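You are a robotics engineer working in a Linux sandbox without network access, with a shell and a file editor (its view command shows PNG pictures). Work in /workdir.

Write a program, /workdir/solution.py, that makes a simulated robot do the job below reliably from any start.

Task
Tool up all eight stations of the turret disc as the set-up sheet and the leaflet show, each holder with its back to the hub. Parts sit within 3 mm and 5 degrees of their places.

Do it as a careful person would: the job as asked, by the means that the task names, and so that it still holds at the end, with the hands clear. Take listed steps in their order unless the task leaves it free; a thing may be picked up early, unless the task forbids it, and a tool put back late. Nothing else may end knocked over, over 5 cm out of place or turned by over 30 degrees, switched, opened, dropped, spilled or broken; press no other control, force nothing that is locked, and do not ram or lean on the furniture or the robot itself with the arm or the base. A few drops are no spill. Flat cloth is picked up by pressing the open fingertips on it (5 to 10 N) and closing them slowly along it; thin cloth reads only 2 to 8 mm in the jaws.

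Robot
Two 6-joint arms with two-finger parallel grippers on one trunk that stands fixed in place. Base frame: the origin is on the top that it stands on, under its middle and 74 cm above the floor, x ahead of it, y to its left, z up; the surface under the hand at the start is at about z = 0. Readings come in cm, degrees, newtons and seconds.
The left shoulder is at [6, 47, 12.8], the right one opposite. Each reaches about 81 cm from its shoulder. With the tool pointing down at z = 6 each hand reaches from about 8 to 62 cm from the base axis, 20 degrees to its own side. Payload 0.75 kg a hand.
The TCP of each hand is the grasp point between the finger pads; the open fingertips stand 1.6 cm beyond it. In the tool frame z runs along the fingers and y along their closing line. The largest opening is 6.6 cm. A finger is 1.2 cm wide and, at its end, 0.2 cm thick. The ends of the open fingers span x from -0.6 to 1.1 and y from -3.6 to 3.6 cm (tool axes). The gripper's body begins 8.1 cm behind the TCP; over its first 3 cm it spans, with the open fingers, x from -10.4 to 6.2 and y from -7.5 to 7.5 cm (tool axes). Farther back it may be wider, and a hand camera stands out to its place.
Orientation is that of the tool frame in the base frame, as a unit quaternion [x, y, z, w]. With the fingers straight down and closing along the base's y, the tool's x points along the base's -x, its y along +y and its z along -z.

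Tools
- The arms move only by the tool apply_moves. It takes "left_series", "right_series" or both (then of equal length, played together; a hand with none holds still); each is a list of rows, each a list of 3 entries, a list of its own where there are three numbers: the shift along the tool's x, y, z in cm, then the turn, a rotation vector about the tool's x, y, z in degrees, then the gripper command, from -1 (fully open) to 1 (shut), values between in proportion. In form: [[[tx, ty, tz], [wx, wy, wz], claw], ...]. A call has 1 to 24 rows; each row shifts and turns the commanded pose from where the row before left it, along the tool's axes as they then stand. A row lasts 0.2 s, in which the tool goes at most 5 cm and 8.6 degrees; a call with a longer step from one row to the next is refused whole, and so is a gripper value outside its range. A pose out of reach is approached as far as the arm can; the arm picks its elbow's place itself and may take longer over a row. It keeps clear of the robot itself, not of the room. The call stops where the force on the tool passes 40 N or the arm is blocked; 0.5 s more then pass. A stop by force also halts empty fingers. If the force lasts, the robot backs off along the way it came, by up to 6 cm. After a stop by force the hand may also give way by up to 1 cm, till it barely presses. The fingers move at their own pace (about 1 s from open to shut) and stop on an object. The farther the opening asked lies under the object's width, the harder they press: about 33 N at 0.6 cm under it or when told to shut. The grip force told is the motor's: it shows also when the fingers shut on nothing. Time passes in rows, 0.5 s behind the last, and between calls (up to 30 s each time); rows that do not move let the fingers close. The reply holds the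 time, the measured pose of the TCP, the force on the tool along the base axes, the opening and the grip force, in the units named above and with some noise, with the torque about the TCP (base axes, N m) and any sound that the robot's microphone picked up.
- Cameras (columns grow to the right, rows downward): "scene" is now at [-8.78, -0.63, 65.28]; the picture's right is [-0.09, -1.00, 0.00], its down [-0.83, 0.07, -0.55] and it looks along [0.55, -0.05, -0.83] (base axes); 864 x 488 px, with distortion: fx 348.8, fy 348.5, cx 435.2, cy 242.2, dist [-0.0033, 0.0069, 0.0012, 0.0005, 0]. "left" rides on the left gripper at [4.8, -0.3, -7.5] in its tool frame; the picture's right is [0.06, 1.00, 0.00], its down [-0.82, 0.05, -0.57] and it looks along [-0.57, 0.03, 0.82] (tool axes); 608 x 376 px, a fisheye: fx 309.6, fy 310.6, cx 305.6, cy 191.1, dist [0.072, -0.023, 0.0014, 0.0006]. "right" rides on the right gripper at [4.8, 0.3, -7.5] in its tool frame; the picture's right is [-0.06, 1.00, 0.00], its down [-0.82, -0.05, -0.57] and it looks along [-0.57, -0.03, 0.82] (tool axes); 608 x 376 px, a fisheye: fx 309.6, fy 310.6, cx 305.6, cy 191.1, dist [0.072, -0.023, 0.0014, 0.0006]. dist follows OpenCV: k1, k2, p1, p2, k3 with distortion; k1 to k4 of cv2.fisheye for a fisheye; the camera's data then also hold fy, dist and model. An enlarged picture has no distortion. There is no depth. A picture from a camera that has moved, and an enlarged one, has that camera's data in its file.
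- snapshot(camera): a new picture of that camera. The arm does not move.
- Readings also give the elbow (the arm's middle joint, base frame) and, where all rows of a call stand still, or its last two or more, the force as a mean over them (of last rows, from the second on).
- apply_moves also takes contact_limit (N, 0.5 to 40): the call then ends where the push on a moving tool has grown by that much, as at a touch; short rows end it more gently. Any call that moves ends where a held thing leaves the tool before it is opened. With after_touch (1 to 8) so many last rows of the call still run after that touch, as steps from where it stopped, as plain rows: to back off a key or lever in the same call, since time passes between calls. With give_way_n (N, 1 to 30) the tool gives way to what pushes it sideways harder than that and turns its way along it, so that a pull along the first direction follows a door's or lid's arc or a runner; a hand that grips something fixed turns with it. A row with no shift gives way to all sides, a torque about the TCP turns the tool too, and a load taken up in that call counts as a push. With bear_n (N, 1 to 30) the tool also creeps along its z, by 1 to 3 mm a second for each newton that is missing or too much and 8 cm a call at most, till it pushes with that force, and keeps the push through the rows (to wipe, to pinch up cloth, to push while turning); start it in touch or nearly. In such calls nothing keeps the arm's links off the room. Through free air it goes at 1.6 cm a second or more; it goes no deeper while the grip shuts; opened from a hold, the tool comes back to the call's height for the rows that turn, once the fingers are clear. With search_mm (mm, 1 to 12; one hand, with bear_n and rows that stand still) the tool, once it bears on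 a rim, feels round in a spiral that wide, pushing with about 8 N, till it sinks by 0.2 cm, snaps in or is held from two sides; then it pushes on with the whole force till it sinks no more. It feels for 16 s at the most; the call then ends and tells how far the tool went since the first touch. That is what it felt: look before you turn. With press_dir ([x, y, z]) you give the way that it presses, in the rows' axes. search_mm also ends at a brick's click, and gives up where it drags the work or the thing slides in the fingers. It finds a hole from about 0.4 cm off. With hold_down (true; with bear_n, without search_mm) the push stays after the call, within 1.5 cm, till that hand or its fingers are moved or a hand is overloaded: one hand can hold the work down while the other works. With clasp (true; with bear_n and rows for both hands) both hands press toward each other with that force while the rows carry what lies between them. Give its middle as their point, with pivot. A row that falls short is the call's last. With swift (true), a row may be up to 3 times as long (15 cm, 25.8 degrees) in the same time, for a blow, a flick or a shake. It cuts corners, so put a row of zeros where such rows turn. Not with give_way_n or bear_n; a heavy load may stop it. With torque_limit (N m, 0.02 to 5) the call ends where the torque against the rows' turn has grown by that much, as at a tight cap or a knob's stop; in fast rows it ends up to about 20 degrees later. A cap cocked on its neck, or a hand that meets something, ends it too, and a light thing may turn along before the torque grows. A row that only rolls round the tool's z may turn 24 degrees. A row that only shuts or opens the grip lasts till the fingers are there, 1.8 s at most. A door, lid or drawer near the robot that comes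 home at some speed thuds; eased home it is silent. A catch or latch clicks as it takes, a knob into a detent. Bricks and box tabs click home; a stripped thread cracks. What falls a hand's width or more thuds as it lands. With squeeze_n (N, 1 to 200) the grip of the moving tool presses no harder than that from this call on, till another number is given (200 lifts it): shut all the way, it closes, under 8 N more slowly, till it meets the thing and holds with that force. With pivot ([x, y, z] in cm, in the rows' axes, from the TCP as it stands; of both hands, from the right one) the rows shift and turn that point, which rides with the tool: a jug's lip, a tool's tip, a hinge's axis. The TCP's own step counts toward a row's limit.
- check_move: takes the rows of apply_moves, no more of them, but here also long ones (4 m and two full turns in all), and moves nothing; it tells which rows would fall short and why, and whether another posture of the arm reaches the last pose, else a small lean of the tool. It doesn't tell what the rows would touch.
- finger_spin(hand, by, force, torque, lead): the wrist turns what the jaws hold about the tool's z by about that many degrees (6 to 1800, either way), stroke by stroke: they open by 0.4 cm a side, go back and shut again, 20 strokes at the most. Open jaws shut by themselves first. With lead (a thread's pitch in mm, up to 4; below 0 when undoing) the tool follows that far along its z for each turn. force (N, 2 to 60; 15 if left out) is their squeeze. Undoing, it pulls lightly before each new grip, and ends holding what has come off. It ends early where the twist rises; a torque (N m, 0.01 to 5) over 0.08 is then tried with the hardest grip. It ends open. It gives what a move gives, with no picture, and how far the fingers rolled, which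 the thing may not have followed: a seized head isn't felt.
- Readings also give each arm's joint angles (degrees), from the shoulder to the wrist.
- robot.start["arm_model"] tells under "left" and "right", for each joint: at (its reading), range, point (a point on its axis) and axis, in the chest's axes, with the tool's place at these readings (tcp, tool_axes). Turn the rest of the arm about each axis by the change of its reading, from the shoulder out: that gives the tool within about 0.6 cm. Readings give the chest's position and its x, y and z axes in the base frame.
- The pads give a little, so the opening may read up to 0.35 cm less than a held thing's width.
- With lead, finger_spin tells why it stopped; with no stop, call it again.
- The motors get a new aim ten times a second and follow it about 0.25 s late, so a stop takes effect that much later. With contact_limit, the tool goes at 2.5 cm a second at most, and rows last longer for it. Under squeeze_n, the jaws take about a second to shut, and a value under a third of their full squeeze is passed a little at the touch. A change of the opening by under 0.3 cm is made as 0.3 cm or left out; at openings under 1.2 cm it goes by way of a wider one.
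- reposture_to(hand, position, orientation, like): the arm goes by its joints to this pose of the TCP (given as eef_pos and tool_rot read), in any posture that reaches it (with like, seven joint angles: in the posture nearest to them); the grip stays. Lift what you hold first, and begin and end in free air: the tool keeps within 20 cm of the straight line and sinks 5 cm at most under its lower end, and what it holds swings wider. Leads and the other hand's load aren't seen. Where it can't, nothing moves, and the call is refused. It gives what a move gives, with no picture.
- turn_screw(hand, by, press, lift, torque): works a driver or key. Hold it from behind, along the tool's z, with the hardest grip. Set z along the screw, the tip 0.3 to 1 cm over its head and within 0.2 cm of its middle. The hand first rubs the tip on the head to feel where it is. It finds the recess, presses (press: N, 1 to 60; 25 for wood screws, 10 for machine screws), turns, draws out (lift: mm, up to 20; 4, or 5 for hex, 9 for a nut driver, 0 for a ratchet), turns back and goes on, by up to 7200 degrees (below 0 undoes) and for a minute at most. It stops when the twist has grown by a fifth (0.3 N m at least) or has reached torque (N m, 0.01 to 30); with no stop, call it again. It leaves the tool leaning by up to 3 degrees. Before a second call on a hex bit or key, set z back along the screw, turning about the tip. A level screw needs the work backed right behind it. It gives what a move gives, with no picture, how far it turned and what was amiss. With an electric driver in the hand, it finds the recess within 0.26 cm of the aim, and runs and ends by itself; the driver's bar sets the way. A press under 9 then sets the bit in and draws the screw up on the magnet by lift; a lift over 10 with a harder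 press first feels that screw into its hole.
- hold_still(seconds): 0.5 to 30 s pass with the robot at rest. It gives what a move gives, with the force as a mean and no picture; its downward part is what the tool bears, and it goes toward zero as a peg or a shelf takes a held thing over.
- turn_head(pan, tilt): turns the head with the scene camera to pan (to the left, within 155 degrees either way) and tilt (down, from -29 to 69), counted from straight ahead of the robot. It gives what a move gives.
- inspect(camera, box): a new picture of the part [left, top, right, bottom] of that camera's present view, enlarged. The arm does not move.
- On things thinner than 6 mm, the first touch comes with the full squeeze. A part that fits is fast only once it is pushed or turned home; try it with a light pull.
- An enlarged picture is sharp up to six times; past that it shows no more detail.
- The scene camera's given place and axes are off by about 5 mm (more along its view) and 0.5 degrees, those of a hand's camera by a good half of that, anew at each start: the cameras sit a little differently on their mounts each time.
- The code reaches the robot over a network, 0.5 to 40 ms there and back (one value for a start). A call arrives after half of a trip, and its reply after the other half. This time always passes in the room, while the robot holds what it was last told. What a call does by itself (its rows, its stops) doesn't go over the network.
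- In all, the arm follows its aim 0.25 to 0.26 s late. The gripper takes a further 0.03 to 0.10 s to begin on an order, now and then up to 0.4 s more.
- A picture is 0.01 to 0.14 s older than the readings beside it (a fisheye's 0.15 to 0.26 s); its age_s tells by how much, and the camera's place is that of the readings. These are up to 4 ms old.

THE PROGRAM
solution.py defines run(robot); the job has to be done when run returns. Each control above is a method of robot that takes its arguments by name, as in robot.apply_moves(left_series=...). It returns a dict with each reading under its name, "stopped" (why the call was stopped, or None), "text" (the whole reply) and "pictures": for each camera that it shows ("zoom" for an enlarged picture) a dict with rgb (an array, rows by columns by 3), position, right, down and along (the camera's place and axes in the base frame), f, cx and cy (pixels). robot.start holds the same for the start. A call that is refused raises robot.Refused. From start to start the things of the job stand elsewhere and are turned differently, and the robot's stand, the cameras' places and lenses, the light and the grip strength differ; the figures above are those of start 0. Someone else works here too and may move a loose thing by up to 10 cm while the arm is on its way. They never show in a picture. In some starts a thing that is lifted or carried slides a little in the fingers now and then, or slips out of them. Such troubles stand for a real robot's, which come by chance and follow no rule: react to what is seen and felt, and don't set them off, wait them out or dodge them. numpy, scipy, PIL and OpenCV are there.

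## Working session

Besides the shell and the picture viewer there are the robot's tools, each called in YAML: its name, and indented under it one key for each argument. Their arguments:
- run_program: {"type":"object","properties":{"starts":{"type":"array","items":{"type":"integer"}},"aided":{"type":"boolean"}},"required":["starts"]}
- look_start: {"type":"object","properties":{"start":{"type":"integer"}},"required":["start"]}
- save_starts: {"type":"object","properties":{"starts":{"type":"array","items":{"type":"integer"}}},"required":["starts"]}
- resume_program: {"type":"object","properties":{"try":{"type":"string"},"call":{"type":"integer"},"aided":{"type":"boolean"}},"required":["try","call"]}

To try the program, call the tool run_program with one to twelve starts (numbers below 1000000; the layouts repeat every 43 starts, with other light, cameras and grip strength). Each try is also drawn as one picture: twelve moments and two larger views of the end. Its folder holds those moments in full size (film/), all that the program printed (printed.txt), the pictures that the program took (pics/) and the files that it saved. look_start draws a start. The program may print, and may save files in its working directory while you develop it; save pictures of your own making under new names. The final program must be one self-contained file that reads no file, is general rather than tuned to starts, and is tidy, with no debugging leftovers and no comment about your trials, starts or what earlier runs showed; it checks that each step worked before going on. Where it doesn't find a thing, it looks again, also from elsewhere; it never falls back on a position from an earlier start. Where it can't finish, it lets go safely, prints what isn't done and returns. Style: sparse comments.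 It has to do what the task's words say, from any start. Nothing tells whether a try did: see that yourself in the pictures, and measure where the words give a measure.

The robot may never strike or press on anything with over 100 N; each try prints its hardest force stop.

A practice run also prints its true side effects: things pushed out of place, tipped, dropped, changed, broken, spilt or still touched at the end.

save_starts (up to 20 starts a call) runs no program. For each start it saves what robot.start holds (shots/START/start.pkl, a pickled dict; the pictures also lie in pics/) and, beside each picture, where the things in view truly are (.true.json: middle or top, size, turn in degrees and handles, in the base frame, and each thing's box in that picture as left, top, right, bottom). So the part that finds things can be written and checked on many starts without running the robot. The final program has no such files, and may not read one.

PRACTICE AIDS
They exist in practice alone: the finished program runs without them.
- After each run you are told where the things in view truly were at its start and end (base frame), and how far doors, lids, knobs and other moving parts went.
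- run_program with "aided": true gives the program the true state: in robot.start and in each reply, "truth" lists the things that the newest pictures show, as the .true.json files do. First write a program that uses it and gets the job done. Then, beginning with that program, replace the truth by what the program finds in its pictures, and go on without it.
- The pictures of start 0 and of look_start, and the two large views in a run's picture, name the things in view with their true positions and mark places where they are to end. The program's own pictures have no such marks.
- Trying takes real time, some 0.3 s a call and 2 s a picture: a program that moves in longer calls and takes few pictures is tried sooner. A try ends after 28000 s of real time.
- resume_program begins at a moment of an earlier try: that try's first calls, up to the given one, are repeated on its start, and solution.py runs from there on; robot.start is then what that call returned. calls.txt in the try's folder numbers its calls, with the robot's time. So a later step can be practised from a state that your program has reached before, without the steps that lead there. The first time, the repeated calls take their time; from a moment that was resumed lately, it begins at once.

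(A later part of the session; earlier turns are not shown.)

```bash
cd /workdir; cat src/d_vision.py src/e_cell.py
```

```text
# ---------------------------------------------------------------- pictures

class View:
    """A hand camera's undistorted picture, with the place it was taken from."""

    def __init__(self, picture, arm, q, distance):
        self.rgb, self.f, self.centre = picture["rgb"], picture["f"], np.array([picture["cx"], picture["cy"]])
        self.size = np.array(self.rgb.shape[1::-1])
        self.arm, self.q, self.gap, self.others = arm, q, arm.gap, []
        self.grain = max(1, self.f / distance / 15)  # tolerances in pixels grow by this in close views
        self.place()
        dbg.view(self, picture)

    def place(self):
        self.T = self.arm.camera(self.q)
        self.own = self.arm.bodies(self.q, self.gap)
        self.own[0] = Thing(fingers_shape(round(self.gap * 10) / 10), self.own[0].T)

    def log(self):
        return cv2.GaussianBlur(4000 * np.log(self.rgb + np.float32(25)), (0, 0), 0.8).astype(np.uint16)

    def edge_maps(self):
        """For eight directions, at a smaller size: how surely an edge across that direction lies nearby."""
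        k = 0.5 / self.grain
        small = cv2.resize(self.log.astype(np.float32) / 100, None, fx=k, fy=k, interpolation=cv2.INTER_AREA)
        gx, gy = cv2.Sobel(small, -1, 1, 0) / 8, cv2.Sobel(small, -1, 0, 1) / 8
        xx, xy, yy = (gx * gx).mean(2), (gx * gy).mean(2), (gy * gy).mean(2)
        size, angle = np.sqrt(xx + yy), np.arctan2(2 * xy, xx - yy)
        strength = size ** 2 / (size ** 2 + 1.5 ** 2)
        maps = [strength * np.cos(angle - k * np.pi / 4).clip(0) ** 2 for k in range(8)]
        return np.array([255 * cv2.GaussianBlur(cv2.dilate(m, np.ones((3, 3))), (0, 0), 1) for m in maps], np.uint8)

    def tones(self):
        """Each pixel's redness, blueness and brightness."""
        r, g, b = np.log(cv2.GaussianBlur(self.rgb.astype(np.float32), (0, 0), 1) + 6).transpose(2, 0, 1)
        return np.dstack([r - g, b - g, (r + g + b) / 3])

    def hues(self):
        red, blue, light = (self.tones() - self.arm.table_tone).transpose(2, 0, 1)
        cool = blue - red / 2
        tests = [(red > 0.3) & (red > -1.2 * blue), blue < -0.22, (cool > 0.35) & (light > -1), (cool > 0.06) | (light < -1.5)]
        return np.select(tests, [RED, BRASS, BLUE, STEEL], TABLE).astype(np.uint8)

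    def pixels(self, P):
        return P[..., :2] / np.maximum(P[..., 2:], 0.5) * self.f + self.centre

    def project(self, P):
        return self.pixels(move(inv(self.T), P))

    def visible(self, P, things=()):
        u, eye = self.project(P), self.T[:3, 3]
        seen = ((u > 3) & (u < self.size - 4)).all(1)
        if not seen.any():
            return seen
        mid = P[seen].mean(0)
        ray, spread = mid - eye, norm(P[seen] - mid, axis=1).max()
        for thing, grow in [(t, 0.2) for t in self.own + self.others] + [(t, -0.02) for t in things]:
            c = move(thing.T, thing.shape.mid) - eye
            if norm(c - np.clip(c @ ray / (ray @ ray), 0, 1) * ray) < thing.shape.radius + spread + 0.3:
                back = inv(thing.T)
                seen[seen] = ~thing.shape.hides(move(back, eye), move(back, P[seen]), grow)
        return seen

    def edges(self, shape, T, things=()):
        """The shape's visible edge points, their pixels and their normals in the picture."""
        eye = move(inv(T), self.T[:3, 3])
        rows = shape.edges(eye)
        rows = rows[~shape.hides(eye, rows[:, 6:])]
        rows = rows[self.visible(move(T, rows[:, :3]), things)]
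        u = self.project(move(T, rows[:, :3]))
        t = unit(self.project(move(T, rows[:, :3] + 0.01 * rows[:, 3:6])) - u)
        return rows[:, :3], u, np.c_[-t[:, 1], t[:, 0]]

    def sample(self, image, P):
        u = self.project(P).round().astype(int).clip(0, self.size - 1)
        return image[u[..., 1], u[..., 0]]

    def scan(self, shape, T, offsets, things=(), most=160):
        """The summed edge evidence for the shape at T and each offset, and the number of points behind it."""
        P, _, n = self.edges(shape, T, things)
        count = len(P)
        if count < 8:
            return np.zeros(len(offsets)), 0
        keep = np.linspace(0, count - 1, min(count, most)).astype(int)
        maps, back = self.edge_maps, inv(self.T)
        layer = np.round(np.arctan2(n[keep, 1], n[keep, 0]) * 8 / np.pi).astype(int) % 8
        P = move(back @ T, P[keep]).T.astype(np.float32)[:, None]
        x, y, z = P + (back[:3, :3] @ offsets.T).astype(np.float32)[..., None]
        f, cx, cy = np.float32(np.r_[self.f, self.centre + 0.5] * 0.5 / self.grain)
        scale = f / np.maximum(z, 0.5)
        col = (x * scale + cx).astype(np.int32).clip(0, maps.shape[2] - 1)
        row = (y * scale + cy).astype(np.int32).clip(0, maps.shape[1] - 1)
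        return maps[layer, row, col].mean(1) * count / 255, count

    def probe(self, u, n, reach):
        """The offset of the likeliest edge along each normal, and its weight."""
        steps = np.arange(-reach - 2, reach + 3)
        t = np.c_[n[:, 1], -n[:, 0]]
        profile = 0
        for k in (-1.5, 0, 1.5):
            at = ((u + k * t)[:, None] + n[:, None] * steps[:, None]).astype(np.float32)
            profile = profile + cv2.remap(self.log, at, None, cv2.INTER_LINEAR, borderMode=cv2.BORDER_REPLICATE) / 300
        slope = norm(profile[:, 2:] - profile[:, :-2], axis=2) / 2
        a, b, c = slope[:, :-2], slope[:, 1:-1], slope[:, 2:]
        weight = np.where((b > a) & (b >= c) & (b > 1), b / (b + 3), 0)
        best = np.arange(len(u)), (weight * np.exp(-0.5 * (steps[2:-2] / (0.6 * reach)) ** 2)).argmax(1)
        between = 0.5 * (a - c)[best] / np.minimum((a - 2 * b + c)[best], -1e-6)
        return steps[2:-2][best[1]] + between * (weight[best] > 0), weight[best]


class Fit:
    """A shape's pose refined on the edges in the views.

    It starts from T, which is trusted to within the spread: three shifts and three turns in the frame.
    """

    def __init__(self, views, shape, T, spread, things=(), frame=None, reaches=(12, 8, 5, 3)):
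        frame = shift(move(T, shape.mid)) if frame is None else frame
        base, prior, d = inv(frame) @ T, np.diag(1 / np.square(spread)), np.zeros(6)
        self.T, self.score, self.count, self.information = T, 0.0, 0, 0 * prior
        for reach in reaches:
            found = []
            for view in views:
                P, u, n = view.edges(shape, frame @ twist(d) @ base, things)
                if len(P) >= 8:
                    slack = view.grain ** 0.6
                    offset, weight = view.probe(u, n, round(reach * slack))
                    found.append((view, move(base, P), n / slack, ((u * n).sum(1) + offset) / slack, weight))
            if not found:
                return
            for step in range(3):
                scale, terms, D = max(0.7, reach / (2.5 + step)), [], twist(d)
                for view, P, n, goal, weight in found:
                    A, P = inv(view.T) @ frame, P @ D[:3, :3].T
                    C = move(A, P + d[:3])
                    slope = np.c_[n, -(n * C[:, :2]).sum(1) / C[:, 2]] / C[:, 2:] * view.f @ A[:3, :3]
                    terms.append(np.c_[slope, np.cross(P, slope), goal - (view.pixels(C) * n).sum(1), weight])
                terms = np.vstack(terms)
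                J, miss, weight = terms[:, :6], terms[:, 6], terms[:, 7]
                w = 0.25 * weight / (1 + (miss / scale) ** 2) ** 2 / max(1, scale) ** 2
                self.information = J.T @ (J * w[:, None])
                d = d + np.linalg.solve(self.information + prior, J.T @ (w * miss) - prior @ d)
        self.T, self.count = frame @ twist(d) @ base, len(miss)
        self.score = float((weight * np.exp(-0.5 * (miss / 1.2) ** 2)).mean())


def grid(span_x, span_y, step):
    x, y = (step * np.arange(-round(span / step), round(span / step) + 1) for span in (span_x, span_y))
    return np.array([[a, b, 0] for a in x for b in y])


def search(views, shape, poses, offsets, things=(), chance=0.3):
    """Each pose at its best offset, the best first, with its evidence beyond what chance would give."""
    found = []
    for T in poses:
        total = np.zeros(len(offsets))
        for view in views:
            evidence, count = view.scan(shape, T, offsets, things)
            total += evidence - chance * count
        found.append((total.max() * shape.step, shift(offsets[total.argmax()]) @ T))
    return sorted(found, key=lambda item: -item[0])


# ---------------------------------------------------------------- the cell: moving about and finding the fixtures

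LOOK_ABOVE_CENTRE = rad(22)
ROOM = 2.0  # kept on the way between places


class Cell:
    def __init__(self, robot):
        self.robot, self.rng = robot, np.random.default_rng(0)
        self.arms = [Arm(robot, "left"), Arm(robot, "right")]
        self.fixed = {"post": Thing(HEAD_POST, pose())}
        self.fixed.update({arm.name: Thing(ARM_BASE, flat(*arm.shoulder[:2], 0)) for arm in self.arms})
        self.unknown = [Thing(block(12, 56, -62, 62, 0, 14), pose()), Thing(block(-2, 12, -35, 35, 0, 9), pose())]
        self.unknown += [Thing(STAND, flat(55, y, 0)) for y in (-42, 0, 42)]
        self.walls = [Thing(WALL, flat(0, y, 0)) for y in (-81, 81)]
        self.parts = [Part(kind) for kind, numbers in STEPS for _ in numbers]
        self.sightings = []

    def other(self, arm):
        return self.arms[arm is self.arms[0]]

    def scene(self, but=()):
        """All that is known to stand on the table."""
        return list(self.fixed.values()) + [p for p in self.parts if p not in but and p.T is not None and not p.arm]

    def on_table(self, P):
        return (np.abs(P - self.fixed["disc"].T[:3, 3])[:, :2] < [38, 62]).all(1)

    def top_at(self, place):
        for name, top in (("disc", DISC_TOP), ("holder rack", RACK_TOP), ("tool rack", RACK_TOP)):
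            thing = self.fixed.get(name)
            if thing and thing.shape.distance(move(inv(thing.T), [[*place[:2], 3.2]]))[0] < 0:
                return top
        return 0.0

    def holes(self, kind):
        """Where such a part's frame lies in each of the racks' holes that take it."""
        holders, tools = self.fixed["holder rack"].T, self.fixed["tool rack"].T
        if kind.is_drill:
            return [move(tools, [x, y, 0.4 + kind.depth]) for x, y, radius in DRILL_HOLES
                    if 0 < radius - kind.shank < 0.3]
        return [move(T, [x, y, RACK_TOP]) for T, holes in ((holders, HOLDER_HOLES), (tools, TOOL_HOLES))
                for x, y, radius in holes if 0.1 < radius - kind.shank < 0.3]

    def obstacles(self, arm, but=(), alone=False):
        things, other = self.scene(but) + self.unknown + self.walls, self.other(arm)
        if not alone:
            things += other.bodies()
            if other.load and other.load not in but:
                things.append(Thing(other.load.shape, other.tool() @ inv(other.grip)))
        return things

    # ------------------------------------------------------------ moving

    def route(self, arm, start, goal, things, gap, load):
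        """Postures that lead from start to goal through free room, or None."""
        ends = np.array([start, goal])
        end_room, end_place = arm.clearance(ends, things, gap, load), arm.tool(ends)[:, :3, 3]

        def free(a, b):
            T = arm.tool(np.linspace(a, b, 5))
            sweep = norm(np.diff(move(T, [[0, 0, 4], [-10, 0, -12], [0, 7, -9]]), axis=0), axis=2).max(1).sum()
            q = np.linspace(a, b, int(sweep / 1.5) + 2)
            for some in (q[2::5], q):
                if len(some):
                    away = norm(arm.tool(some)[:, None, :3, 3] - end_place, axis=2)
                    needed = (np.minimum(0.8 * end_room, end_room - 0.1) + 0.2 * away).min(1).clip(None, ROOM)
                    if (arm.clearance(some, things, gap, load) < needed).any():
                        return False
            return True

        def ways_out(q):
            yield q
            T = arm.tool(q)
            inward = unit((arm.shoulder - T[:3, 3]) * [1, 1, 0])
            for step in (3 * Z, 7 * Z, -6 * T[:3, 2], 7 * Z + 5 * inward, 13 * Z, 12 * Z + 10 * inward,
                         8 * Z - 8 * inward, 20 * Z + 8 * inward):
                via = arm.solve(shift(step) @ T)
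                if not np.isnan(via[0]) and np.abs(via - q).max() < 1.2 and free(q, via):
                    yield via

        def length(path):
            return (np.abs(np.diff(path, axis=0)) * [3, 3, 2, 1, 1, 0.7]).max(1).sum()

        if free(start, goal):
            return [goal]
        outs, ins = list(ways_out(start)), list(ways_out(goal))
        for a, b in sorted(itertools.product(outs, ins), key=lambda via: length([start, *via, goal]))[1:30]:
            if free(a, b):
                return [a, b, goal]
        for attempt in range(60):
            via = (start + goal) / 2 + self.rng.normal(size=6) * [0.4, 0.3, 0.3, 0.5, 0.4, 0.8] - [0, 0.4, 0, 0, 0, 0]
            via = via.clip(*arm.limits.T)
            a, b = outs[self.rng.integers(len(outs))], ins[self.rng.integers(len(ins))]
            if arm.clearance(via[None], things, gap, load)[0] > ROOM and free(a, via) and free(via, b):
                return [a, via, b, goal]
        return None

    def travel(self, arm, goal, but=()):
        load = arm.load and (arm.load.shape, arm.grip)
        path = self.route(arm, arm.q, goal, self.obstacles(arm, but), arm.gap, load)
        if path is None or not arm.allowed(path):
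            dbg("   no way", arm.name, path is None, deg(arm.q).round(), deg(goal).round())
            return False
        arm.follow(path, 3.0 if load else 4.0)
        return True

    def park(self, arm):
        for waist in (10, -10, 30):
            if self.travel(arm, rad([waist * arm.side, -38, 105, 0, 75, 0])):
                return

    def viewpoints(self, arm, targets, distance, tilt=(0, 40), heading=(-180, 180), count=600):
        """Random postures that look at the targets, with the directions in which they look."""
        targets = np.atleast_2d(targets)[self.rng.integers(len(np.atleast_2d(targets)), size=count)]
        draw = [rad(self.rng.uniform(*limits, count)) for limits in (heading, tilt, (-180, 180))]
        R = rz(draw[0]) @ ry(np.pi - draw[1]) @ rz(draw[2])
        eye = targets - R[:, :, 2] * self.rng.uniform(*distance, (count, 1))
        q = arm.solve(pose(R @ rx(-LOOK_ABOVE_CENTRE), eye) @ inv(arm.mount))
        ok = ~np.isnan(q[:, 0])
        return q[ok], eye[ok], targets[ok]

    def go_and_look(self, arm, options, cost, radius, but=()):
        """Goes to the cheapest viewpoint that is free and has the target in sight."""
        q, eyes, targets = options
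        cost = cost + 0.25 * (np.abs(q - arm.q) * [2, 2, 1.5, 1, 1, 1]).max(1)
        things, load = self.obstacles(arm), arm.load and (arm.load.shape, arm.grip)
        tries = 0
        for i in np.argsort(cost)[:120]:
            if arm.clearance(q[i:i + 1], things, arm.gap, load)[0] < ROOM + 0.3:
                continue
            if any(t.shape.hides(move(inv(t.T), eyes[i]), move(inv(t.T), targets[i:i + 1]))[0]
                   for t in self.scene(but) + self.other(arm).bodies()):
                continue
            if self.travel(arm, q[i]):
                return self.look(arm, targets[i], radius)
            tries += 1
            if tries == 6:
                break
        raise Trouble(f"the {arm.name} arm finds no place to look from")

    def look(self, arm, target, radius):
        view = arm.look(target, radius)
        view.others = self.other(arm).bodies()
        return view

    # ------------------------------------------------------------ calibrating on the disc and the racks

    def sight(self, view, name, span=0.0, turns=(0,), heights=(0,)):
        """Looks for a fixture near where it is expected, and notes where the camera sees it."""
        thing = self.fixed[name]
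        things = [part for part in self.scene() if isinstance(part, Part)]
        starts = [thing.T]
        if span:
            poses = [shift(z * Z) @ thing.T @ pose(rz(rad(a))) for a in turns for z in heights]
            starts = [T for _, T in search([view], thing.shape, poses, grid(span, span, 0.5), things)[:4]]
        spread = [2, 2, 2, 0.15, 0.15, 0.15] if span else [0.4, 0.4, 0.4, 0.02, 0.02, 0.02]
        reaches = (20, 14, 9, 5, 3, 3) if span else (9, 6, 4, 3)
        fit = max((Fit([view], thing.shape, T, spread, things, view.T, reaches) for T in starts), key=lambda f: f.score)
        dbg("  sight", name, round(fit.score, 2), fit.count, untwist(inv(thing.T) @ fit.T).round(3))
        if fit.score < 0.3 or fit.count < 70:
            return None
        doubt = 4 * np.linalg.inv(fit.information + np.eye(6)) + np.diag(np.square([0.07] * 3 + [0.002] * 3))
        self.sightings.append((view.arm, view.q, name, inv(view.T) @ fit.T, np.linalg.cholesky(np.linalg.inv(doubt)).T))
        return fit.T

    def calibrate(self):
        """Fits both arms' errors and the fixtures' places to all sightings."""
        names = sorted({s[2] for s in self.sightings})
        groups = [[np.array(column) for column in zip(*((q, names.index(name), seen, root)
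                                                        for a, q, name, seen, root in self.sightings if a is arm))]
                  for arm in self.arms]

        def places(x):
            x = x[42:].reshape(-1, 3)
            return pose(rz(x[:, 2]), x * [1, 1, 0])

        def misses(x):
            out = [x[:42] / np.tile(Arm.ERROR_SPREAD, 2)]
            for arm, error, group in zip(self.arms, (x[:21], x[21:42]), groups):
                if group:
                    q, which, seen, root = group
                    d = untwist(inv(arm.camera(q, error)) @ places(x)[which] @ inv(seen))
                    r = (root @ d[..., None])[..., 0]
                    out.append((r / (1 + (r * r).sum(1, keepdims=True) / 20) ** 0.25).ravel())
            return np.concatenate(out)

        x = np.concatenate([arm.error for arm in self.arms]
                           + [[*self.fixed[n].T[:2, 3], yaw_of(self.fixed[n].T)] for n in names])
        x = least_squares(misses, x, method="lm", max_nfev=700).x
        self.arms[0].error, self.arms[1].error = x[:21], x[21:42]
        for name, T in zip(names, places(x)):
            self.fixed[name].T = T
        dbg("  cal rms", np.sqrt(np.mean(misses(x)[42:] ** 2)).round(2), x[42:].round(2))

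    def face_station_one(self, view):
        """Turns the disc's frame so that its -x lies where the red triangle points."""
        disc = self.fixed["disc"]
        P = grid(1.8, 1.8, 0.1) + HUB_TOP * Z
        sides = np.roll(TRIANGLE, 1, 0) - TRIANGLE
        inside = (np.cross(sides[:, None], P - TRIANGLE[:, None])[..., 2] > 0).all(0)
        match = []
        for k in range(8):
            c = view.sample(view.log, move(disc.T @ pose(rz(k * np.pi / 4)), P)) / 4000
            match.append(np.corrcoef(c[:, 0] - c[:, 2], inside)[0, 1])
        dbg("  triangle", np.round(match, 2))
        if not max(match) > 0.8:
            return False
        turned = pose(rz(np.argmax(match) * np.pi / 4))
        disc.T = disc.T @ turned
        self.sightings = [(a, q, n, seen @ turned if n == "disc" else seen, root) for a, q, n, seen, root in self.sightings]
        return True

    def study_disc(self, arm):
        """Looks at the disc from postures as unlike as can be, which brings out the arm's errors."""
        seen = []
        for _ in range(12):
            first = "disc" not in self.fixed
            target = np.array([34.0, 0, 9]) if first else move(self.fixed["disc"].T, 9 * Z)
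            options = self.viewpoints(arm, target, (30, 38) if not seen else (23, 33), (0, 30 if not seen else 45))
            if seen:
                cost = -np.min([norm((options[0] - q) * [2, 2, 1.5, 1.3, 1.3, 0.7], axis=1) for q in seen], 0)
            else:
                cost = 2 * norm(unit(options[1] - target)[:, :2], axis=1)
            view = self.go_and_look(arm, options, cost, 30 if not seen else 18)
            if first:
                self.fixed["disc"] = Thing(DISC, shift(target * [1, 1, 0]))
            if seen:
                T = self.sight(view, "disc", 6 if len(seen) < 3 else 3, range(-10, 11, 5), (-1.2, 0, 1.2))
            else:
                T = self.sight(view, "disc", 18 if first else 9, range(-20, 21, 5), (-3, -1.5, 0, 1.5, 3))
            if T is None:
                if first:
                    del self.fixed["disc"]
                continue
            if first:
                self.fixed["disc"].T = flat(*T[:2, 3], yaw_of(T))
            seen.append(view.q)
            self.calibrate()
            view.place()
            if len(seen) >= 5 and (arm is self.arms[1] or self.face_station_one(view)):
                return
        raise Trouble("the disc was not found")

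    def find_rack(self, arm, name, shape, beside):
        guess = flat(*(self.fixed["disc"].T[:2, 3] + beside), 0)
        for attempt in range(4):
            target = move(guess, 9 * Z)
            options = self.viewpoints(arm, target, (24, 32), (0, 30))
            view = self.go_and_look(arm, options, self.rng.uniform(0, 0.3, len(options[0])), 20 + 3 * attempt)
            self.fixed[name] = Thing(shape, guess)
            T = self.sight(view, name, 6 + 4 * attempt, range(-10 - 10 * attempt, 11 + 10 * attempt, 5))
            if T is not None:
                self.fixed[name].T = flat(*T[:2, 3], yaw_of(T))
                self.calibrate()
                return view
            del self.fixed[name]
        raise Trouble(f"the {name} was not found")

    def look_at_stand(self, arm):
        options = self.viewpoints(arm, [50, 27 * arm.side, 15], (36, 44), (50, 70), (-25, 25))
        return self.go_and_look(arm, options, np.zeros(len(options[0])), 42)

    def find_stand(self, arm, views):
        views = [view for view in views if view.arm is arm]
        x, y = self.fixed["disc"].T[:2, 3] + [28, 26 * arm.side]
        poses = [flat(x, y, rad(yaw)) for yaw in range(-12, 13, 2)]
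        T = search(views, STAND, poses, grid(9, 14, 0.4), self.scene(), 0.15)[0][1]
        fit = Fit(views, STAND, T, [1, 1, 0.1, 0.005, 0.005, 0.05], self.scene(), reaches=(8, 5, 3))
        dbg("  stand", round(fit.score, 2), fit.count, fit.T[:2, 3])
        if fit.score > 0.22:
            self.fixed[arm.name + " stand"] = Thing(STAND, flat(*fit.T[:2, 3], yaw_of(fit.T)))
        return fit.score > 0.22

    def learn_table_tone(self, arm, views):
        P = self.table_spots() * [1, 1, 0] + 0.1 * Z
        arm.table_tone = np.median(np.vstack([view.sample(view.tones(), P[view.visible(P, self.scene())])
                                              for view in views if view.arm is arm]), 0)

    def table_spots(self):
        """Points a little above the table and the fixtures, where a part may lie."""
        P = grid(27, 60, 3) + [29, 0, 2]
        for name, top in (("disc", HUB_TOP), ("holder rack", RACK_TOP), ("tool rack", RACK_TOP)):
            if name in self.fixed:
                thing = self.fixed[name]
                P[thing.shape.distance(move(inv(thing.T), P * [1, 1, 0] + 3.2 * Z)) < 0, 2] = top + 2
        for thing in self.fixed.values():
            P = P[thing.shape.distance(move(inv(thing.T), P)) > 0.8]
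        return P

    def survey(self, arm, spots, views, most=9):
        """Adds views until each of the spots has been seen well twice."""
        def well(eyes):
            rays = spots - eyes[:, None]
            return (norm(rays, axis=2) < 44) & (unit(rays)[..., 2] < -0.55)

        def seen_in(view):
            return well(view.T[None, :3, 3])[0] & view.visible(spots, self.scene())

        times = sum((seen_in(view) * 1 for view in views), np.zeros(len(spots)))
        for _ in range(most):
            want = np.choose(times.clip(0, 2).astype(int), [3, 1, 0])
            if not want.any():
                break
            q, eyes, targets = options = self.viewpoints(arm, spots[want > 0], (27, 36), (0, 42), count=1200)
            ahead = (unit(spots - eyes[:, None]) * unit(targets - eyes)[:, None]).sum(2) > np.cos(rad(27))
            gain = (ahead & well(eyes)) @ want
            if not len(gain) or gain.max() < 5:
                break
            view = self.go_and_look(arm, options, -2 * gain / gain.max(), 22)
            views.append(view)
            times += seen_in(view)
            dbg("  survey", arm.name, gain.max(), np.bincount(times.clip(0, 2).astype(int)))
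            for name in ("disc", "holder rack", "tool rack"):
                if name in self.fixed and view.visible(move(self.fixed[name].T, [[0, 0, 8]]))[0]:
                    self.sight(view, name, 1.5)

    def set_up(self):
        """Calibrates both arms and takes pictures of the whole table."""
        for arm in self.arms:
            arm.sync()
            arm.jaws(1.0)
        self.park(self.arms[1])
        views, stand_views = [], []
        for arm, rack in zip(self.arms, (("holder rack", HOLDER_RACK, (-2, 29)), ("tool rack", TOOL_RACK, (-3, -31)))):
            self.study_disc(arm)
            views.append(self.find_rack(arm, *rack))
            stand_views.append(self.look_at_stand(arm))
            spots = self.table_spots()
            self.survey(arm, spots[spots[:, 1] * arm.side >= 0], views)
            self.calibrate()
            self.park(arm)
        for view in views + stand_views:
            view.place()
        return views, stand_views
```

```bash
cd /workdir; cat src/f_finder.py src/g_planner.py src/z_run.py dev/dbg.py dev/data.py dev/t_det.py tmp/tr.py tmp/mont.py
```

```text
# ---------------------------------------------------------------- finding the parts

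class Finder:
    """Finds parts in a set of views, by their colours and their edges."""

    def __init__(self, cell, views, but=()):
        self.cell, self.views, self.things = cell, views, cell.scene(but)
        self.racks = [cell.fixed["holder rack"], cell.fixed["tool rack"]]

    def votes(self, view, P, hue):
        """1 where the view shows that hue, -1 where it shows bare table or rack, 0 where it can't tell."""
        votes = np.zeros(len(P))
        seen = view.visible(P, self.things)
        hues, eye = view.sample(view.hues, P[seen]), view.T[:3, 3]
        behind = eye + (P[seen] - eye) * (eye[2] - 0.1) / np.maximum(eye[2] - P[seen, 2:], 0.1)
        alike = [t for t in self.things if t not in self.racks and (t.kind.hue if isinstance(t, Part) else STEEL) == hue]
        plain = view.visible(behind, alike) & self.cell.on_table(behind) if len(behind) else True
        votes[seen] = 1.0 * ((hues == hue) & plain) - (hues <= BLUE)
        return votes

    def blobs(self, hue, centre, spans, most):
        """The places where the views agree on something of that hue."""
        P = grid(*spans, 0.7) + centre * [1, 1, 0]
        shape = [len(np.unique(P[:, axis])) for axis in (0, 1)]
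        levels = []
        for z in (1.5, 3.3, 5, 8.3):
            votes = np.array([self.votes(view, P + z * Z, hue) for view in self.views])
            total = (votes > 0).sum(0) ** 0.5 - (votes < 0).sum(0)
            levels.append(cv2.blur(total.clip(0).reshape(shape), (3, 3)).ravel())
        strength, found = np.max(levels, 0) + 0.2 * np.sum(levels, 0), []
        while len(found) < most and strength.max() > 0.6:
            found.append(P[strength.argmax()])
            strength[norm(P - found[-1], axis=1) < 3.2] = 0
        return found

    def best_views(self, place, most=3):
        P = grid(2, 2, 1) + place
        worth = [view.visible(P, self.things).mean() / norm(view.T[:3, 3] - place) for view in self.views]
        return [self.views[i] for i in np.argsort(worth)[::-1][:most] if worth[i] > 0.3 * max(worth)]

    def judge(self, kind, place, views):
        """A function that tells how well a fit explains the views there."""
        patches = []
        for view in views:
            ray = unit(place - view.T[:3, 3])
            across = unit(np.cross(ray, view.T[:3, 1]))
            P = place + grid(6, 6, 0.3) @ [across, np.cross(ray, across), ray]
            votes = self.votes(view, P, kind.hue)
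            eye = view.T[:3, 3]
            patches.append((eye, eye + 2 * (P[votes != 0] - eye), votes[votes != 0] * 0.09))

        def worth(fit):
            back = inv(fit.T)
            area = sum(votes @ kind.shape.hides(move(back, eye), move(back, P)) for eye, P, votes in patches)
            return (0.5 * area + fit.count * kind.shape.step * (fit.score - 0.2)) / len(views) ** 0.5

        return worth

    def match(self, kind, place):
        """The likeliest pose of such a part near the place, and how well it is borne out."""
        top = self.cell.top_at(place)
        views = self.best_views(place + (top + 3) * Z)
        if not views:
            return 0, None
        near = [t for t in self.things if t.shape.distance(move(inv(t.T), place[None] + 5 * Z), 30)[0] < 25]
        worth = self.judge(kind, place + (top + 3) * Z, views)

        def refined(starts, spread):
            fits = [Fit(views, kind.shape, T, spread, near, reaches=(7, 5, 3)) for T in starts]
            return [(worth(fit), fit) for fit in fits]

        tops = {self.cell.top_at(place + step) for step in grid(2, 2, 2)}
        poses = [shift(place + z * Z) @ T for z in tops for T in kind.rests]
        starts = [T for _, T in search(views, kind.shape, poses, grid(2.4, 2.4, 0.3), near)[:10]]
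        holes = [hole for hole in self.cell.holes() if norm((hole - place)[:2]) < 4]
        poses = [pose(rz(rad(yaw)), hole) for hole in holes for yaw in range(0, 360, 360 if kind.is_round else 10)]
        starts += [T for _, T in search(views, kind.shape, poses, grid(0.3, 0.3, 0.3), near)[:4]]
        found = refined(starts, [0.4, 0.4, 0.15, 0.03, 0.03, 0.15])
        best = max(found, key=lambda item: item[0])[1]
        about = shift(move(best.T, kind.shape.mid))
        poses = [about @ twist([0, 0, z, *rad(tilt) * rz(rad(way))[:, 0]]) @ inv(about) @ best.T
                 for z in (-0.4, 0.3, 1) for tilt in (8, 20) for way in range(0, 360, 45)]
        starts = [T for _, T in search(views, kind.shape, poses, grid(1.2, 1.2, 0.3), near)[:3]]
        found += [(0.9 * value, fit) for value, fit in refined(starts + [best.T], [0.4] * 3 + [0.15] * 3)]
        value, best = max(found, key=lambda item: item[0])
        dbg("    match", kind.name, place[:2], len(views), round(value, 1), round(best.score, 2), best.count, describe(kind, best.T))
        return value, best.T

    def parts(self, kinds, centre, spans):
        """Up to one part for each entry of kinds, the best borne out first."""
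        matches, found, wanted = [], [], list(kinds)
        for hue in {kind.hue for kind in kinds}:
            alike = [kind for kind in kinds if kind.hue == hue]
            for place in self.blobs(hue, centre, spans, len(alike) + 4):
                matches += [(*self.match(kind, place), kind) for kind in set(alike)]
        taken = []
        for value, T, kind in sorted(matches, key=lambda item: -item[0]):
            if value > kind.least and all(clearance(kind.shape, T[None], p.shape, p.T)[0] > -0.4 for p in taken):
                taken.append(Part(kind, T))
                if kind in wanted:
                    wanted.remove(kind)
                    found.append(taken[-1])
                    found[-1].value = value
        return found


def describe(kind, T):
    return f"at {move(T, kind.shape.mid).round(1)}, leaning {deg(np.arccos(T[2, 2])):.0f}, turned {deg(yaw_of(T)):.0f}"


# ---------------------------------------------------------------- choosing grasps

APPROACH, LIFT = 4.5, 4.6
WIDE, NARROW = 1.7, 0.9  # by how much the jaws open beyond the part
TIGHT = 0.25  # the least room for a hand at a part
PASSING_COST, PARKING_COST, NO_PLAN = 3.0, 4.0, 100.0

# A part at T in the arm's grip, which is that one of its kind's grasps; the hand comes or goes with that opening.
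Hold = collections.namedtuple("Hold", "cost arm number grip width T opening")
Meeting = collections.namedtuple("Meeting", "q hold")
# From the first hold the part goes to the meeting, if there is one, or else into one of the goal's places.
Plan = collections.namedtuple("Plan", "cost first meeting goal")


def strain(arm, q):
    """The cost of postures: near a limit, a stretched elbow or a straight wrist; infinite where NaN."""
    spare = np.minimum(q - arm.limits[:, 0], arm.limits[:, 1] - q).min(-1)
    cost = (((rad(55) - q[..., 2]).clip(0) / rad(25)) ** 2 + ((rad(32) - q[..., 4]).clip(0) / rad(20)) ** 2
            + ((rad(5) - spare).clip(0) / rad(4)) ** 2)
    for failed in arm.failed:
        cost = cost + 4 * (np.abs(q - failed).max(-1) < rad(6))
    return np.where(spare > rad(0.7), cost, np.inf)


def access(arm, poses, grasps, things, way_out, spares):
    """The cost of each grasp on a part at each of the poses, from free air and back; and the opening to use."""
    tools = poses[:, None] @ grasps.grips
    lean = np.arccos(-tools[..., 2, 2].clip(-1, 1))
    costs, openings = np.full(lean.shape, np.inf), np.zeros(lean.shape)
    i, j = np.nonzero(lean < rad(80))
    tools, widths = tools[i, j], grasps.widths[j]
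    q, back, out = (arm.solve(T) for T in (tools, tools @ shift(-APPROACH * Z), shift(way_out) @ tools))
    sight = np.arccos(unit(tools[:, :3, :3] @ arm.mount[:3, 3])[:, 2])
    cost = (grasps.costs[j] + strain(arm, q) + 0.3 * (strain(arm, back) + strain(arm, out))
            + 0.5 * (lean[i, j] / rad(45)) ** 2 + 0.3 * (sight / rad(60)) ** 2)
    smooth = np.isfinite(cost) & (np.maximum(np.abs(back - q), np.abs(out - q)).max(-1) < 0.6)
    for width, spare in itertools.product(set(widths), spares):
        k = np.nonzero(smooth & (widths == width) & (costs[i, j] > cost + 0.6))[0]
        room = np.full(len(k), FAR)
        for goal, share, gap in ((q, 0, width + spare), (back, 0.4, width + spare), (back, 1, width + spare),
                                 (out, 0.4, width), (out, 1, width)):
            if len(k):
                room = np.minimum(room, arm.clearance(q[k] + share * (goal - q)[k], things, gap))
                k, room = k[room > TIGHT], room[room > TIGHT]
        total = cost[k] + 2.5 * (0.9 - room).clip(0) + 0.7 * (spares[0] - spare)
        better = total < costs[i[k], j[k]]
        k = k[better]
        costs[i[k], j[k]], openings[i[k], j[k]] = total[better], width + spare
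    return costs, openings


class Goal:
    """Places into which a part may be put, and what each grasp costs there. station: None for the racks' holes."""

    def __init__(self, cell, part, places, station=None):
        self.cell, self.part, self.station = cell, part, station
        self.poses = (np.reshape(places, (-1, 1, 4, 4)) @ part.kind.spins).reshape(-1, 4, 4)
        self.costs = {arm: self.access(arm, part.kind.grasps) for arm in cell.arms}
        self.onward = np.zeros(len(self.poses))

    def access(self, arm, grasps):
        return access(arm, shift(0.25 * Z) @ self.poses, grasps, self.cell.obstacles(arm, [self.part], alone=True),
                      (self.part.kind.depth + 1.5) * Z, (NARROW,))[0]

    def to_go(self):
        return {arm: (costs + self.onward[:, None]).min(0, initial=np.inf) for arm, costs in self.costs.items()}

    def best_for(self, arm):
        """The cost and the pose of the best place for the part as that arm holds it."""
        costs = self.access(arm, Grasps(arm.grip[None], np.array([arm.width]), np.zeros(1)))[:, 0] + self.onward
        return (costs.min(), self.poses[costs.argmin()]) if len(costs) else (np.inf, None)

    def leading_to(self, goal):
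        """Counts these places as stops on the way to the other goal."""
        to_go, spins = goal.to_go(), len(self.part.kind.spins)
        onward = np.min([(costs + to_go[arm]).min(1) for arm, costs in self.costs.items()], 0)
        self.onward = PARKING_COST + onward.reshape(-1, spins).min(1).repeat(spins)
        return self


class Planner:
    def __init__(self, cell):
        self.cell = cell

    def way_out(self, part):
        """Straight up, unless something hangs over the part."""
        things = self.cell.scene([part])
        ways = [Z] + [unit(Z + slope * rz(rad(a))[:, 0]) for slope in (0.5, 1.2, 3) for a in range(0, 360, 30)]
        poses = shift(np.array(ways)[:, None] * np.linspace(0, LIFT, 8)[:, None]) @ part.T
        room = np.min([clearance(part.shape, poses.reshape(-1, 4, 4), t.shape, t.T) for t in things], 0).reshape(-1, 8)
        if room[0, 0] < -0.7:
            return LIFT * Z
        margin = (room[:, 1:].min(1) - min(0.25, room[0, 0] - 0.1)).clip(None, 0)
        return LIFT * ways[margin.argmax()]

    def picks(self, part):
        """The holds that can be had on the part, the cheapest first."""
        if part.arm:
            return [Hold(0, part.arm, None, part.arm.grip, part.arm.width, None, None)]
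        grasps, poses, way_out, holds = part.kind.grasps, part.T @ part.kind.spins, self.way_out(part), []
        for arm in self.cell.arms:
            things = self.cell.obstacles(arm, [part], alone=True)
            costs, openings = access(arm, poses, grasps, things, way_out, (WIDE, NARROW))
            holds += [Hold(costs[i, j], arm, j, grasps.grips[j], grasps.widths[j], poses[i], openings[i, j])
                      for j, i in enumerate(costs.argmin(0)) if costs[i, j] < np.inf]
        return sorted(holds, key=lambda hold: hold.cost)

    def parking(self, part):
        """The racks' free holes that take the part."""
        others = [p for p in self.cell.parts if p is not part and p.T is not None and not p.arm]
        yaws = range(0, 360, 360 if part.kind.is_round else 30)
        places = np.array([pose(rz(rad(yaw)), hole) for hole in self.cell.holes(part.kind) for yaw in yaws])
        room = np.min([clearance(part.shape, places, p.shape, p.T) for p in others], 0)
        return Goal(self.cell, part, places[room > 0.8])

    @staticmethod
    def partners(kind, grip, width, wanted):
        """The wanted grasps that another hand can take beside this one: their numbers, grips and room."""
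        found = []
        for other in set(kind.grasps.widths[wanted]):
            numbers = np.nonzero(wanted & (kind.grasps.widths == other))[0]
            grips = (kind.spins[::2, None] @ kind.grasps.grips[numbers]).reshape(-1, 4, 4)
            numbers = np.tile(numbers, len(kind.spins[::2]))
            room = np.where(grips[:, :3, 2] @ grip[:3, 2] < 0.5, FAR, 0)
            for coming, going, spare, own_spare in ((0, 0, 1.2, 0), (0, 0, 0, NARROW), (2, 0, 1.2, 0), (0, 2, 0, NARROW)):
                ok = room > 0.35
                room[ok] = np.minimum(room[ok], clearance(gripper_shape(other + spare), grips[ok] @ shift(-coming * Z),
                                                          gripper_shape(width + own_spare), grip @ shift(-going * Z)))
            found += [entry for entry in zip(numbers, grips, room) if entry[2] > 0.35]
        return found

    @functools.lru_cache(None)
    def meeting_places(self, arm):
        rng, count = self.cell.rng, 12000
        places = rng.uniform([12, -16, 11], [38, 16, 26], (count, 3))
        tools = pose(Rotation.from_quat(rng.normal(size=(count, 4))).as_matrix(), places)
        q = arm.solve(tools)
        over_disc = (15 - norm(places[:, :2] - self.cell.fixed["disc"].T[:2, 3], axis=1)).clip(0, 5)
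        cost = strain(arm, q) + 0.06 * (places[:, 2] - 11) + 0.08 * over_disc
        q, cost = q[cost < 2], cost[cost < 2]
        free = arm.clearance(q, self.cell.obstacles(arm, alone=True), 4.0) > ROOM
        return q[free], cost[free]

    def meeting(self, kind, hold, number, grip):
        """Where the hold's arm can offer the part so that the other one takes it with that grip."""
        giver, taker, width = hold.arm, self.cell.other(hold.arm), kind.grasps.widths[number]
        q, cost = self.meeting_places(giver)
        parts = giver.tool(q) @ inv(hold.grip)
        at, back = taker.solve(parts @ grip), taker.solve(parts @ grip @ shift(-APPROACH * Z))
        cost = cost + strain(taker, at) + 0.3 * strain(taker, back)
        cost = np.where(np.abs(at - back).max(1) < 0.5, cost, np.inf)
        for i in np.argsort(cost)[:12]:
            if cost[i] > 4:
                break
            away = giver.solve(giver.tool(q[i]) @ shift(-APPROACH * Z))
            if not np.abs(away - q[i]).max() < 0.5:
                continue
            rooms = (giver.clearance(np.array([q[i], away]), self.cell.obstacles(giver, alone=True), hold.width,
                                     (kind.shape, hold.grip)),
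                     taker.clearance(np.array([at[i], back[i]]),
                                     self.cell.obstacles(taker, alone=True) + giver.bodies(q[i])[1:], width + 1.2))
            if np.min(rooms) > ROOM:
                return Meeting(q[i], Hold(cost[i], taker, number, grip, width, parts[i], width + 1.2))
        return None

    def by_passing(self, kind, holds, to_go, best):
        """The best plan, or a cheaper one whose second step passes the part to the other hand."""
        for hold in holds:
            rest = hold.cost + PASSING_COST + to_go[self.cell.other(hold.arm)]
            options = [(rest[number] + 2 * max(0, 1 - room), number, grip) for number, grip, room
                       in self.partners(kind, hold.grip, hold.width, rest < best.cost - 0.6)]
            for cost, number, grip in sorted(options, key=lambda option: option[0])[:8]:
                meeting = self.meeting(kind, hold, number, grip) if cost < best.cost - 0.6 else None
                if meeting and cost + meeting.hold.cost < best.cost:
                    best = Plan(cost + meeting.hold.cost, hold, meeting, None)
        return best

    def by_passing_twice(self, kind, holds, to_go, best):
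        before = {}
        for arm, costs in to_go.items():
            least = before[self.cell.other(arm)] = np.full(len(costs), np.inf)
            for last in np.argsort(costs)[:6]:
                cost = costs[last] + PASSING_COST + 1 + kind.grasps.costs
                for number, _, room in self.partners(kind, kind.grasps.grips[last], kind.grasps.widths[last], cost < least):
                    least[number] = min(least[number], cost[number] + 2 * max(0, 1 - room))
        return self.by_passing(kind, holds[:20], before, best)

    def toward(self, part, holds, goal, best):
        to_go = goal.to_go()
        for hold in holds:
            cost = goal.best_for(hold.arm)[0] if part.arm else hold.cost + to_go[hold.arm][hold.number]
            if cost < best.cost:
                best = Plan(cost, hold, None, goal)
        return self.by_passing(part.kind, holds, to_go, best)

    def plan(self, part, holds, goal):
        """How to get the part from one of the holds to the goal: directly, from hand to hand, or by way of a rack."""
        best = self.toward(part, holds, goal, Plan(NO_PLAN, None, None, None))
        if holds and best.cost > 3 * PASSING_COST:
            best = self.by_passing_twice(part.kind, holds, goal.to_go(), best)
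        if holds and best.cost > 3 * PARKING_COST and goal.station:
            best = self.toward(part, holds, self.parking(part).leading_to(goal), best)
        return best

    def choose(self, parts, seats):
        """The part and the station to deal with first, in the cheapest allotment of the parts to the seats."""
        holds = {part: self.picks(part) for part in parts}
        goals = {number: Goal(self.cell, parts[0], seat, number) for number, seat in seats.items()}
        costs = {(part, number): self.plan(part, holds[part], goals[number]).cost for part in parts for number in seats}
        dbg("  costs", list(seats), [[round(float(costs[p, n]), 1) for n in seats] for p in parts])
        pairs = min((list(zip(parts, numbers)) for numbers in itertools.permutations(seats, len(parts))),
                    key=lambda pairs: sum(map(costs.get, pairs)))
        return min(pairs, key=lambda pair: (not pair[0].arm, costs[pair]))


def run(robot):
    cv2.setNumThreads(1)
    cell = Cell(robot)
    views, stand_views = cell.set_up()
    dbg.dump("setup", cell, views, stand_views)
"""Development logging; stripped from the final program."""
import pickle, time, os, copy, glob
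import numpy as np
np.set_printoptions(precision=2, suppress=True, linewidth=200)
class Dbg:
    def __init__(s): s.f=None; s.rec=[]; s.robot=None; s.n=0; s.t=0; s.quiet=True; s.truth=None
    def open(s,robot):
        s.f=open('log.txt','w'); s.robot=robot; s.quiet=False; s.w0=time.time()
    def __call__(s,*a):
        if s.f: print(f'[{s.t:4.0f} c{s.n} p{s.pics}]',*a,file=s.f,flush=True)
        elif not s.quiet: print(*a)
    pics=0
    def data(s,*a):
        if s.f: s.rec.append(copy.deepcopy(a))
    def view(s,v,picture):
        v.index=s.pics; v.truth=s.truth
    def dump(s,name,*obj):
        if not s.f: return
        class P(pickle.Pickler):
            def persistent_id(self,o):
                if o is s.robot: return 'robot'
                if isinstance(o,np.ndarray) and o.ndim==3 and o.size>200000: return 'big'
                return None
        with open(name+'.pkl','wb') as f: P(f).dump(obj)
    def close(s):
        import resource
        pickle.dump(s.rec,open('rec.pkl','wb')); u=resource.getrusage(0)
        s('end: wall',round(time.time()-s.w0),'cpu',round(u.ru_utime+u.ru_stime),'MB',u.ru_maxrss//1024)
dbg=Dbg()
class Spy:
    def __init__(s,r): s._r=r; s.start=r.start; s.Refused=r.Refused
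    def __getattr__(s,name):
        if name[0]=='_': raise AttributeError(name)
        def call(**kw):
            r=getattr(s._r,name)(**kw); dbg.n+=1; dbg.t=r.get('time_s',dbg.t)
            if r['pictures']: dbg.pics+=1; dbg.truth=r.get('truth')
            return r
        return call
def load(run,name):
    import cv2, sol
    class U(pickle.Unpickler):
        def persistent_load(self,i): return None
    obj=U(open(f'{run}/{name}.pkl','rb')).load(); files=sorted(glob.glob(f'{run}/pics/*zoom.png'))
    def fix(o):
        if isinstance(o,sol.View):
            o.rgb=cv2.imread(files[o.index-1])[:,:,::-1].copy()
            o.__dict__.setdefault('grain',1)
            for k in [k for k,v in o.__dict__.items() if v is None and k!='truth']: del o.__dict__[k]
        elif isinstance(o,(list,tuple)):
            for x in o: fix(x)
    fix(obj); return obj
import sys,glob; sys.path.insert(0,'../tmp')
from dbg import load,dbg
from tr import truth
from mont import mont
import cv2, numpy as np, sol
from sol import *
RUNS=[r for r in sorted(glob.glob('../runs/01[34]_start*')) if glob.glob(r+'/setup.pkl')]
def num(r): return int(r.split('start')[1])
def stands(cell,views,sv):
    disc=cell.fixed['disc'].T
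    for side,name in ((1,'leaflet'),(-1,'sheet')):
        poses=[flat(disc[0,3]+28,disc[1,3]+26*side,rad(a)) for a in range(-10,11,2)]
        use=[v for v in sv+views if v.arm.side==side]
        f=search(use,STAND,poses,grid(8,12,0.4),cell.scene(),0.15)
        cell.fixed[name]=Thing(STAND,Fit(use,STAND,f[0][1],[1,1,.1,.005,.005,.05],cell.scene(),reaches=(8,5,3)).T)
from data import *
import time,pickle
OFF={'black':[2,0,0.15],'silver':[.4,0,.37],'red':[0,0,-.5],'brass':[0,0,-.65]}
def compare(parts,cell,n):
    tr=truth(n%43); out=[]
    for p in parts:
        k=p.kind.name.split()[0]; c=move(p.T,OFF[k]); T=[t for t in tr if t['name'].startswith(k)]
        t=min(T,key=lambda t:norm(c-t['centre']))
        dy=(deg(yaw_of(p.T))-t['yaw']+180)%360-180; dt=deg(np.arccos(p.T[2,2]))-t['tilt']
        bad=norm(c-t['centre'])>1.6 or abs(dt)>6 or (abs(dy)>8 and not p.kind.is_round and t['centre'][2]<3.7 and t['tilt']!=0)
        out.append(f"{k[:3]} {p.value:.0f}"+(f" !!{(c-t['centre']).round(1)} dt{dt:.0f} dy{dy:.0f} t{t['tilt']}" if bad else ' flip' if abs(dy)>8 and not p.kind.is_round else ''))
    return out
if __name__=='__main__':
  sel=[int(a) for a in sys.argv[1:] if a!='v']; dbg.quiet='v' not in sys.argv
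  for r in RUNS:
    if sel and num(r) not in sel: continue
    cell,views,sv=load(r,'setup'); t0=time.time()
    for a in cell.arms: cell.find_stand(a,sv+views)
    for a in cell.arms: cell.learn_table_tone(a,views)
    kinds=[k for k in (BLACK,SILVER,STOPPER,SLEEVE) for _ in range(k.count)]
    parts=Finder(cell,views).parts(kinds,cell.fixed['disc'].T[:3,3]-[6,0,0],(32,60))
    print(num(r),len(parts),f'{time.time()-t0:.0f}s',' | '.join(compare(parts,cell,num(r))),flush=True)
import json,glob
def truth(i):
    out=[]
    for c in ['scene','left','right']:
        try: t=json.load(open(f'/workdir/shots/{i}/pics/000_{c}.true.json'))['things']
        except: continue
        for x in t:
            if not any(x['name']==o['name'] and x['centre']==o['centre'] for o in out): out.append(x)
    return out
import cv2, numpy as np, sys
def mont(files, out, cols=2, scale=1.0, label=True):
    ims=[cv2.imread(f) if isinstance(f,str) else f for f in files]
    ims=[cv2.resize(i,None,fx=scale,fy=scale,interpolation=cv2.INTER_AREA if scale<1 else cv2.INTER_CUBIC) for i in ims]
    h=max(i.shape[0] for i in ims); w=max(i.shape[1] for i in ims)
    rows=(len(ims)+cols-1)//cols
    m=np.zeros((rows*h,cols*w,3),np.uint8)
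    for k,i in enumerate(ims):
        m[(k//cols)*h:(k//cols)*h+i.shape[0],(k%cols)*w:(k%cols)*w+i.shape[1]]=i
        if label and isinstance(files[k],str): cv2.putText(m,files[k].split('/')[-1][:-4],((k%cols)*w+3,(k//cols)*h+14),0,0.45,(0,255,255),1)
    cv2.imwrite(out,m)
if __name__=='__main__':
    mont(sys.argv[4:],sys.argv[1],int(sys.argv[2]),float(sys.argv[3]))
```

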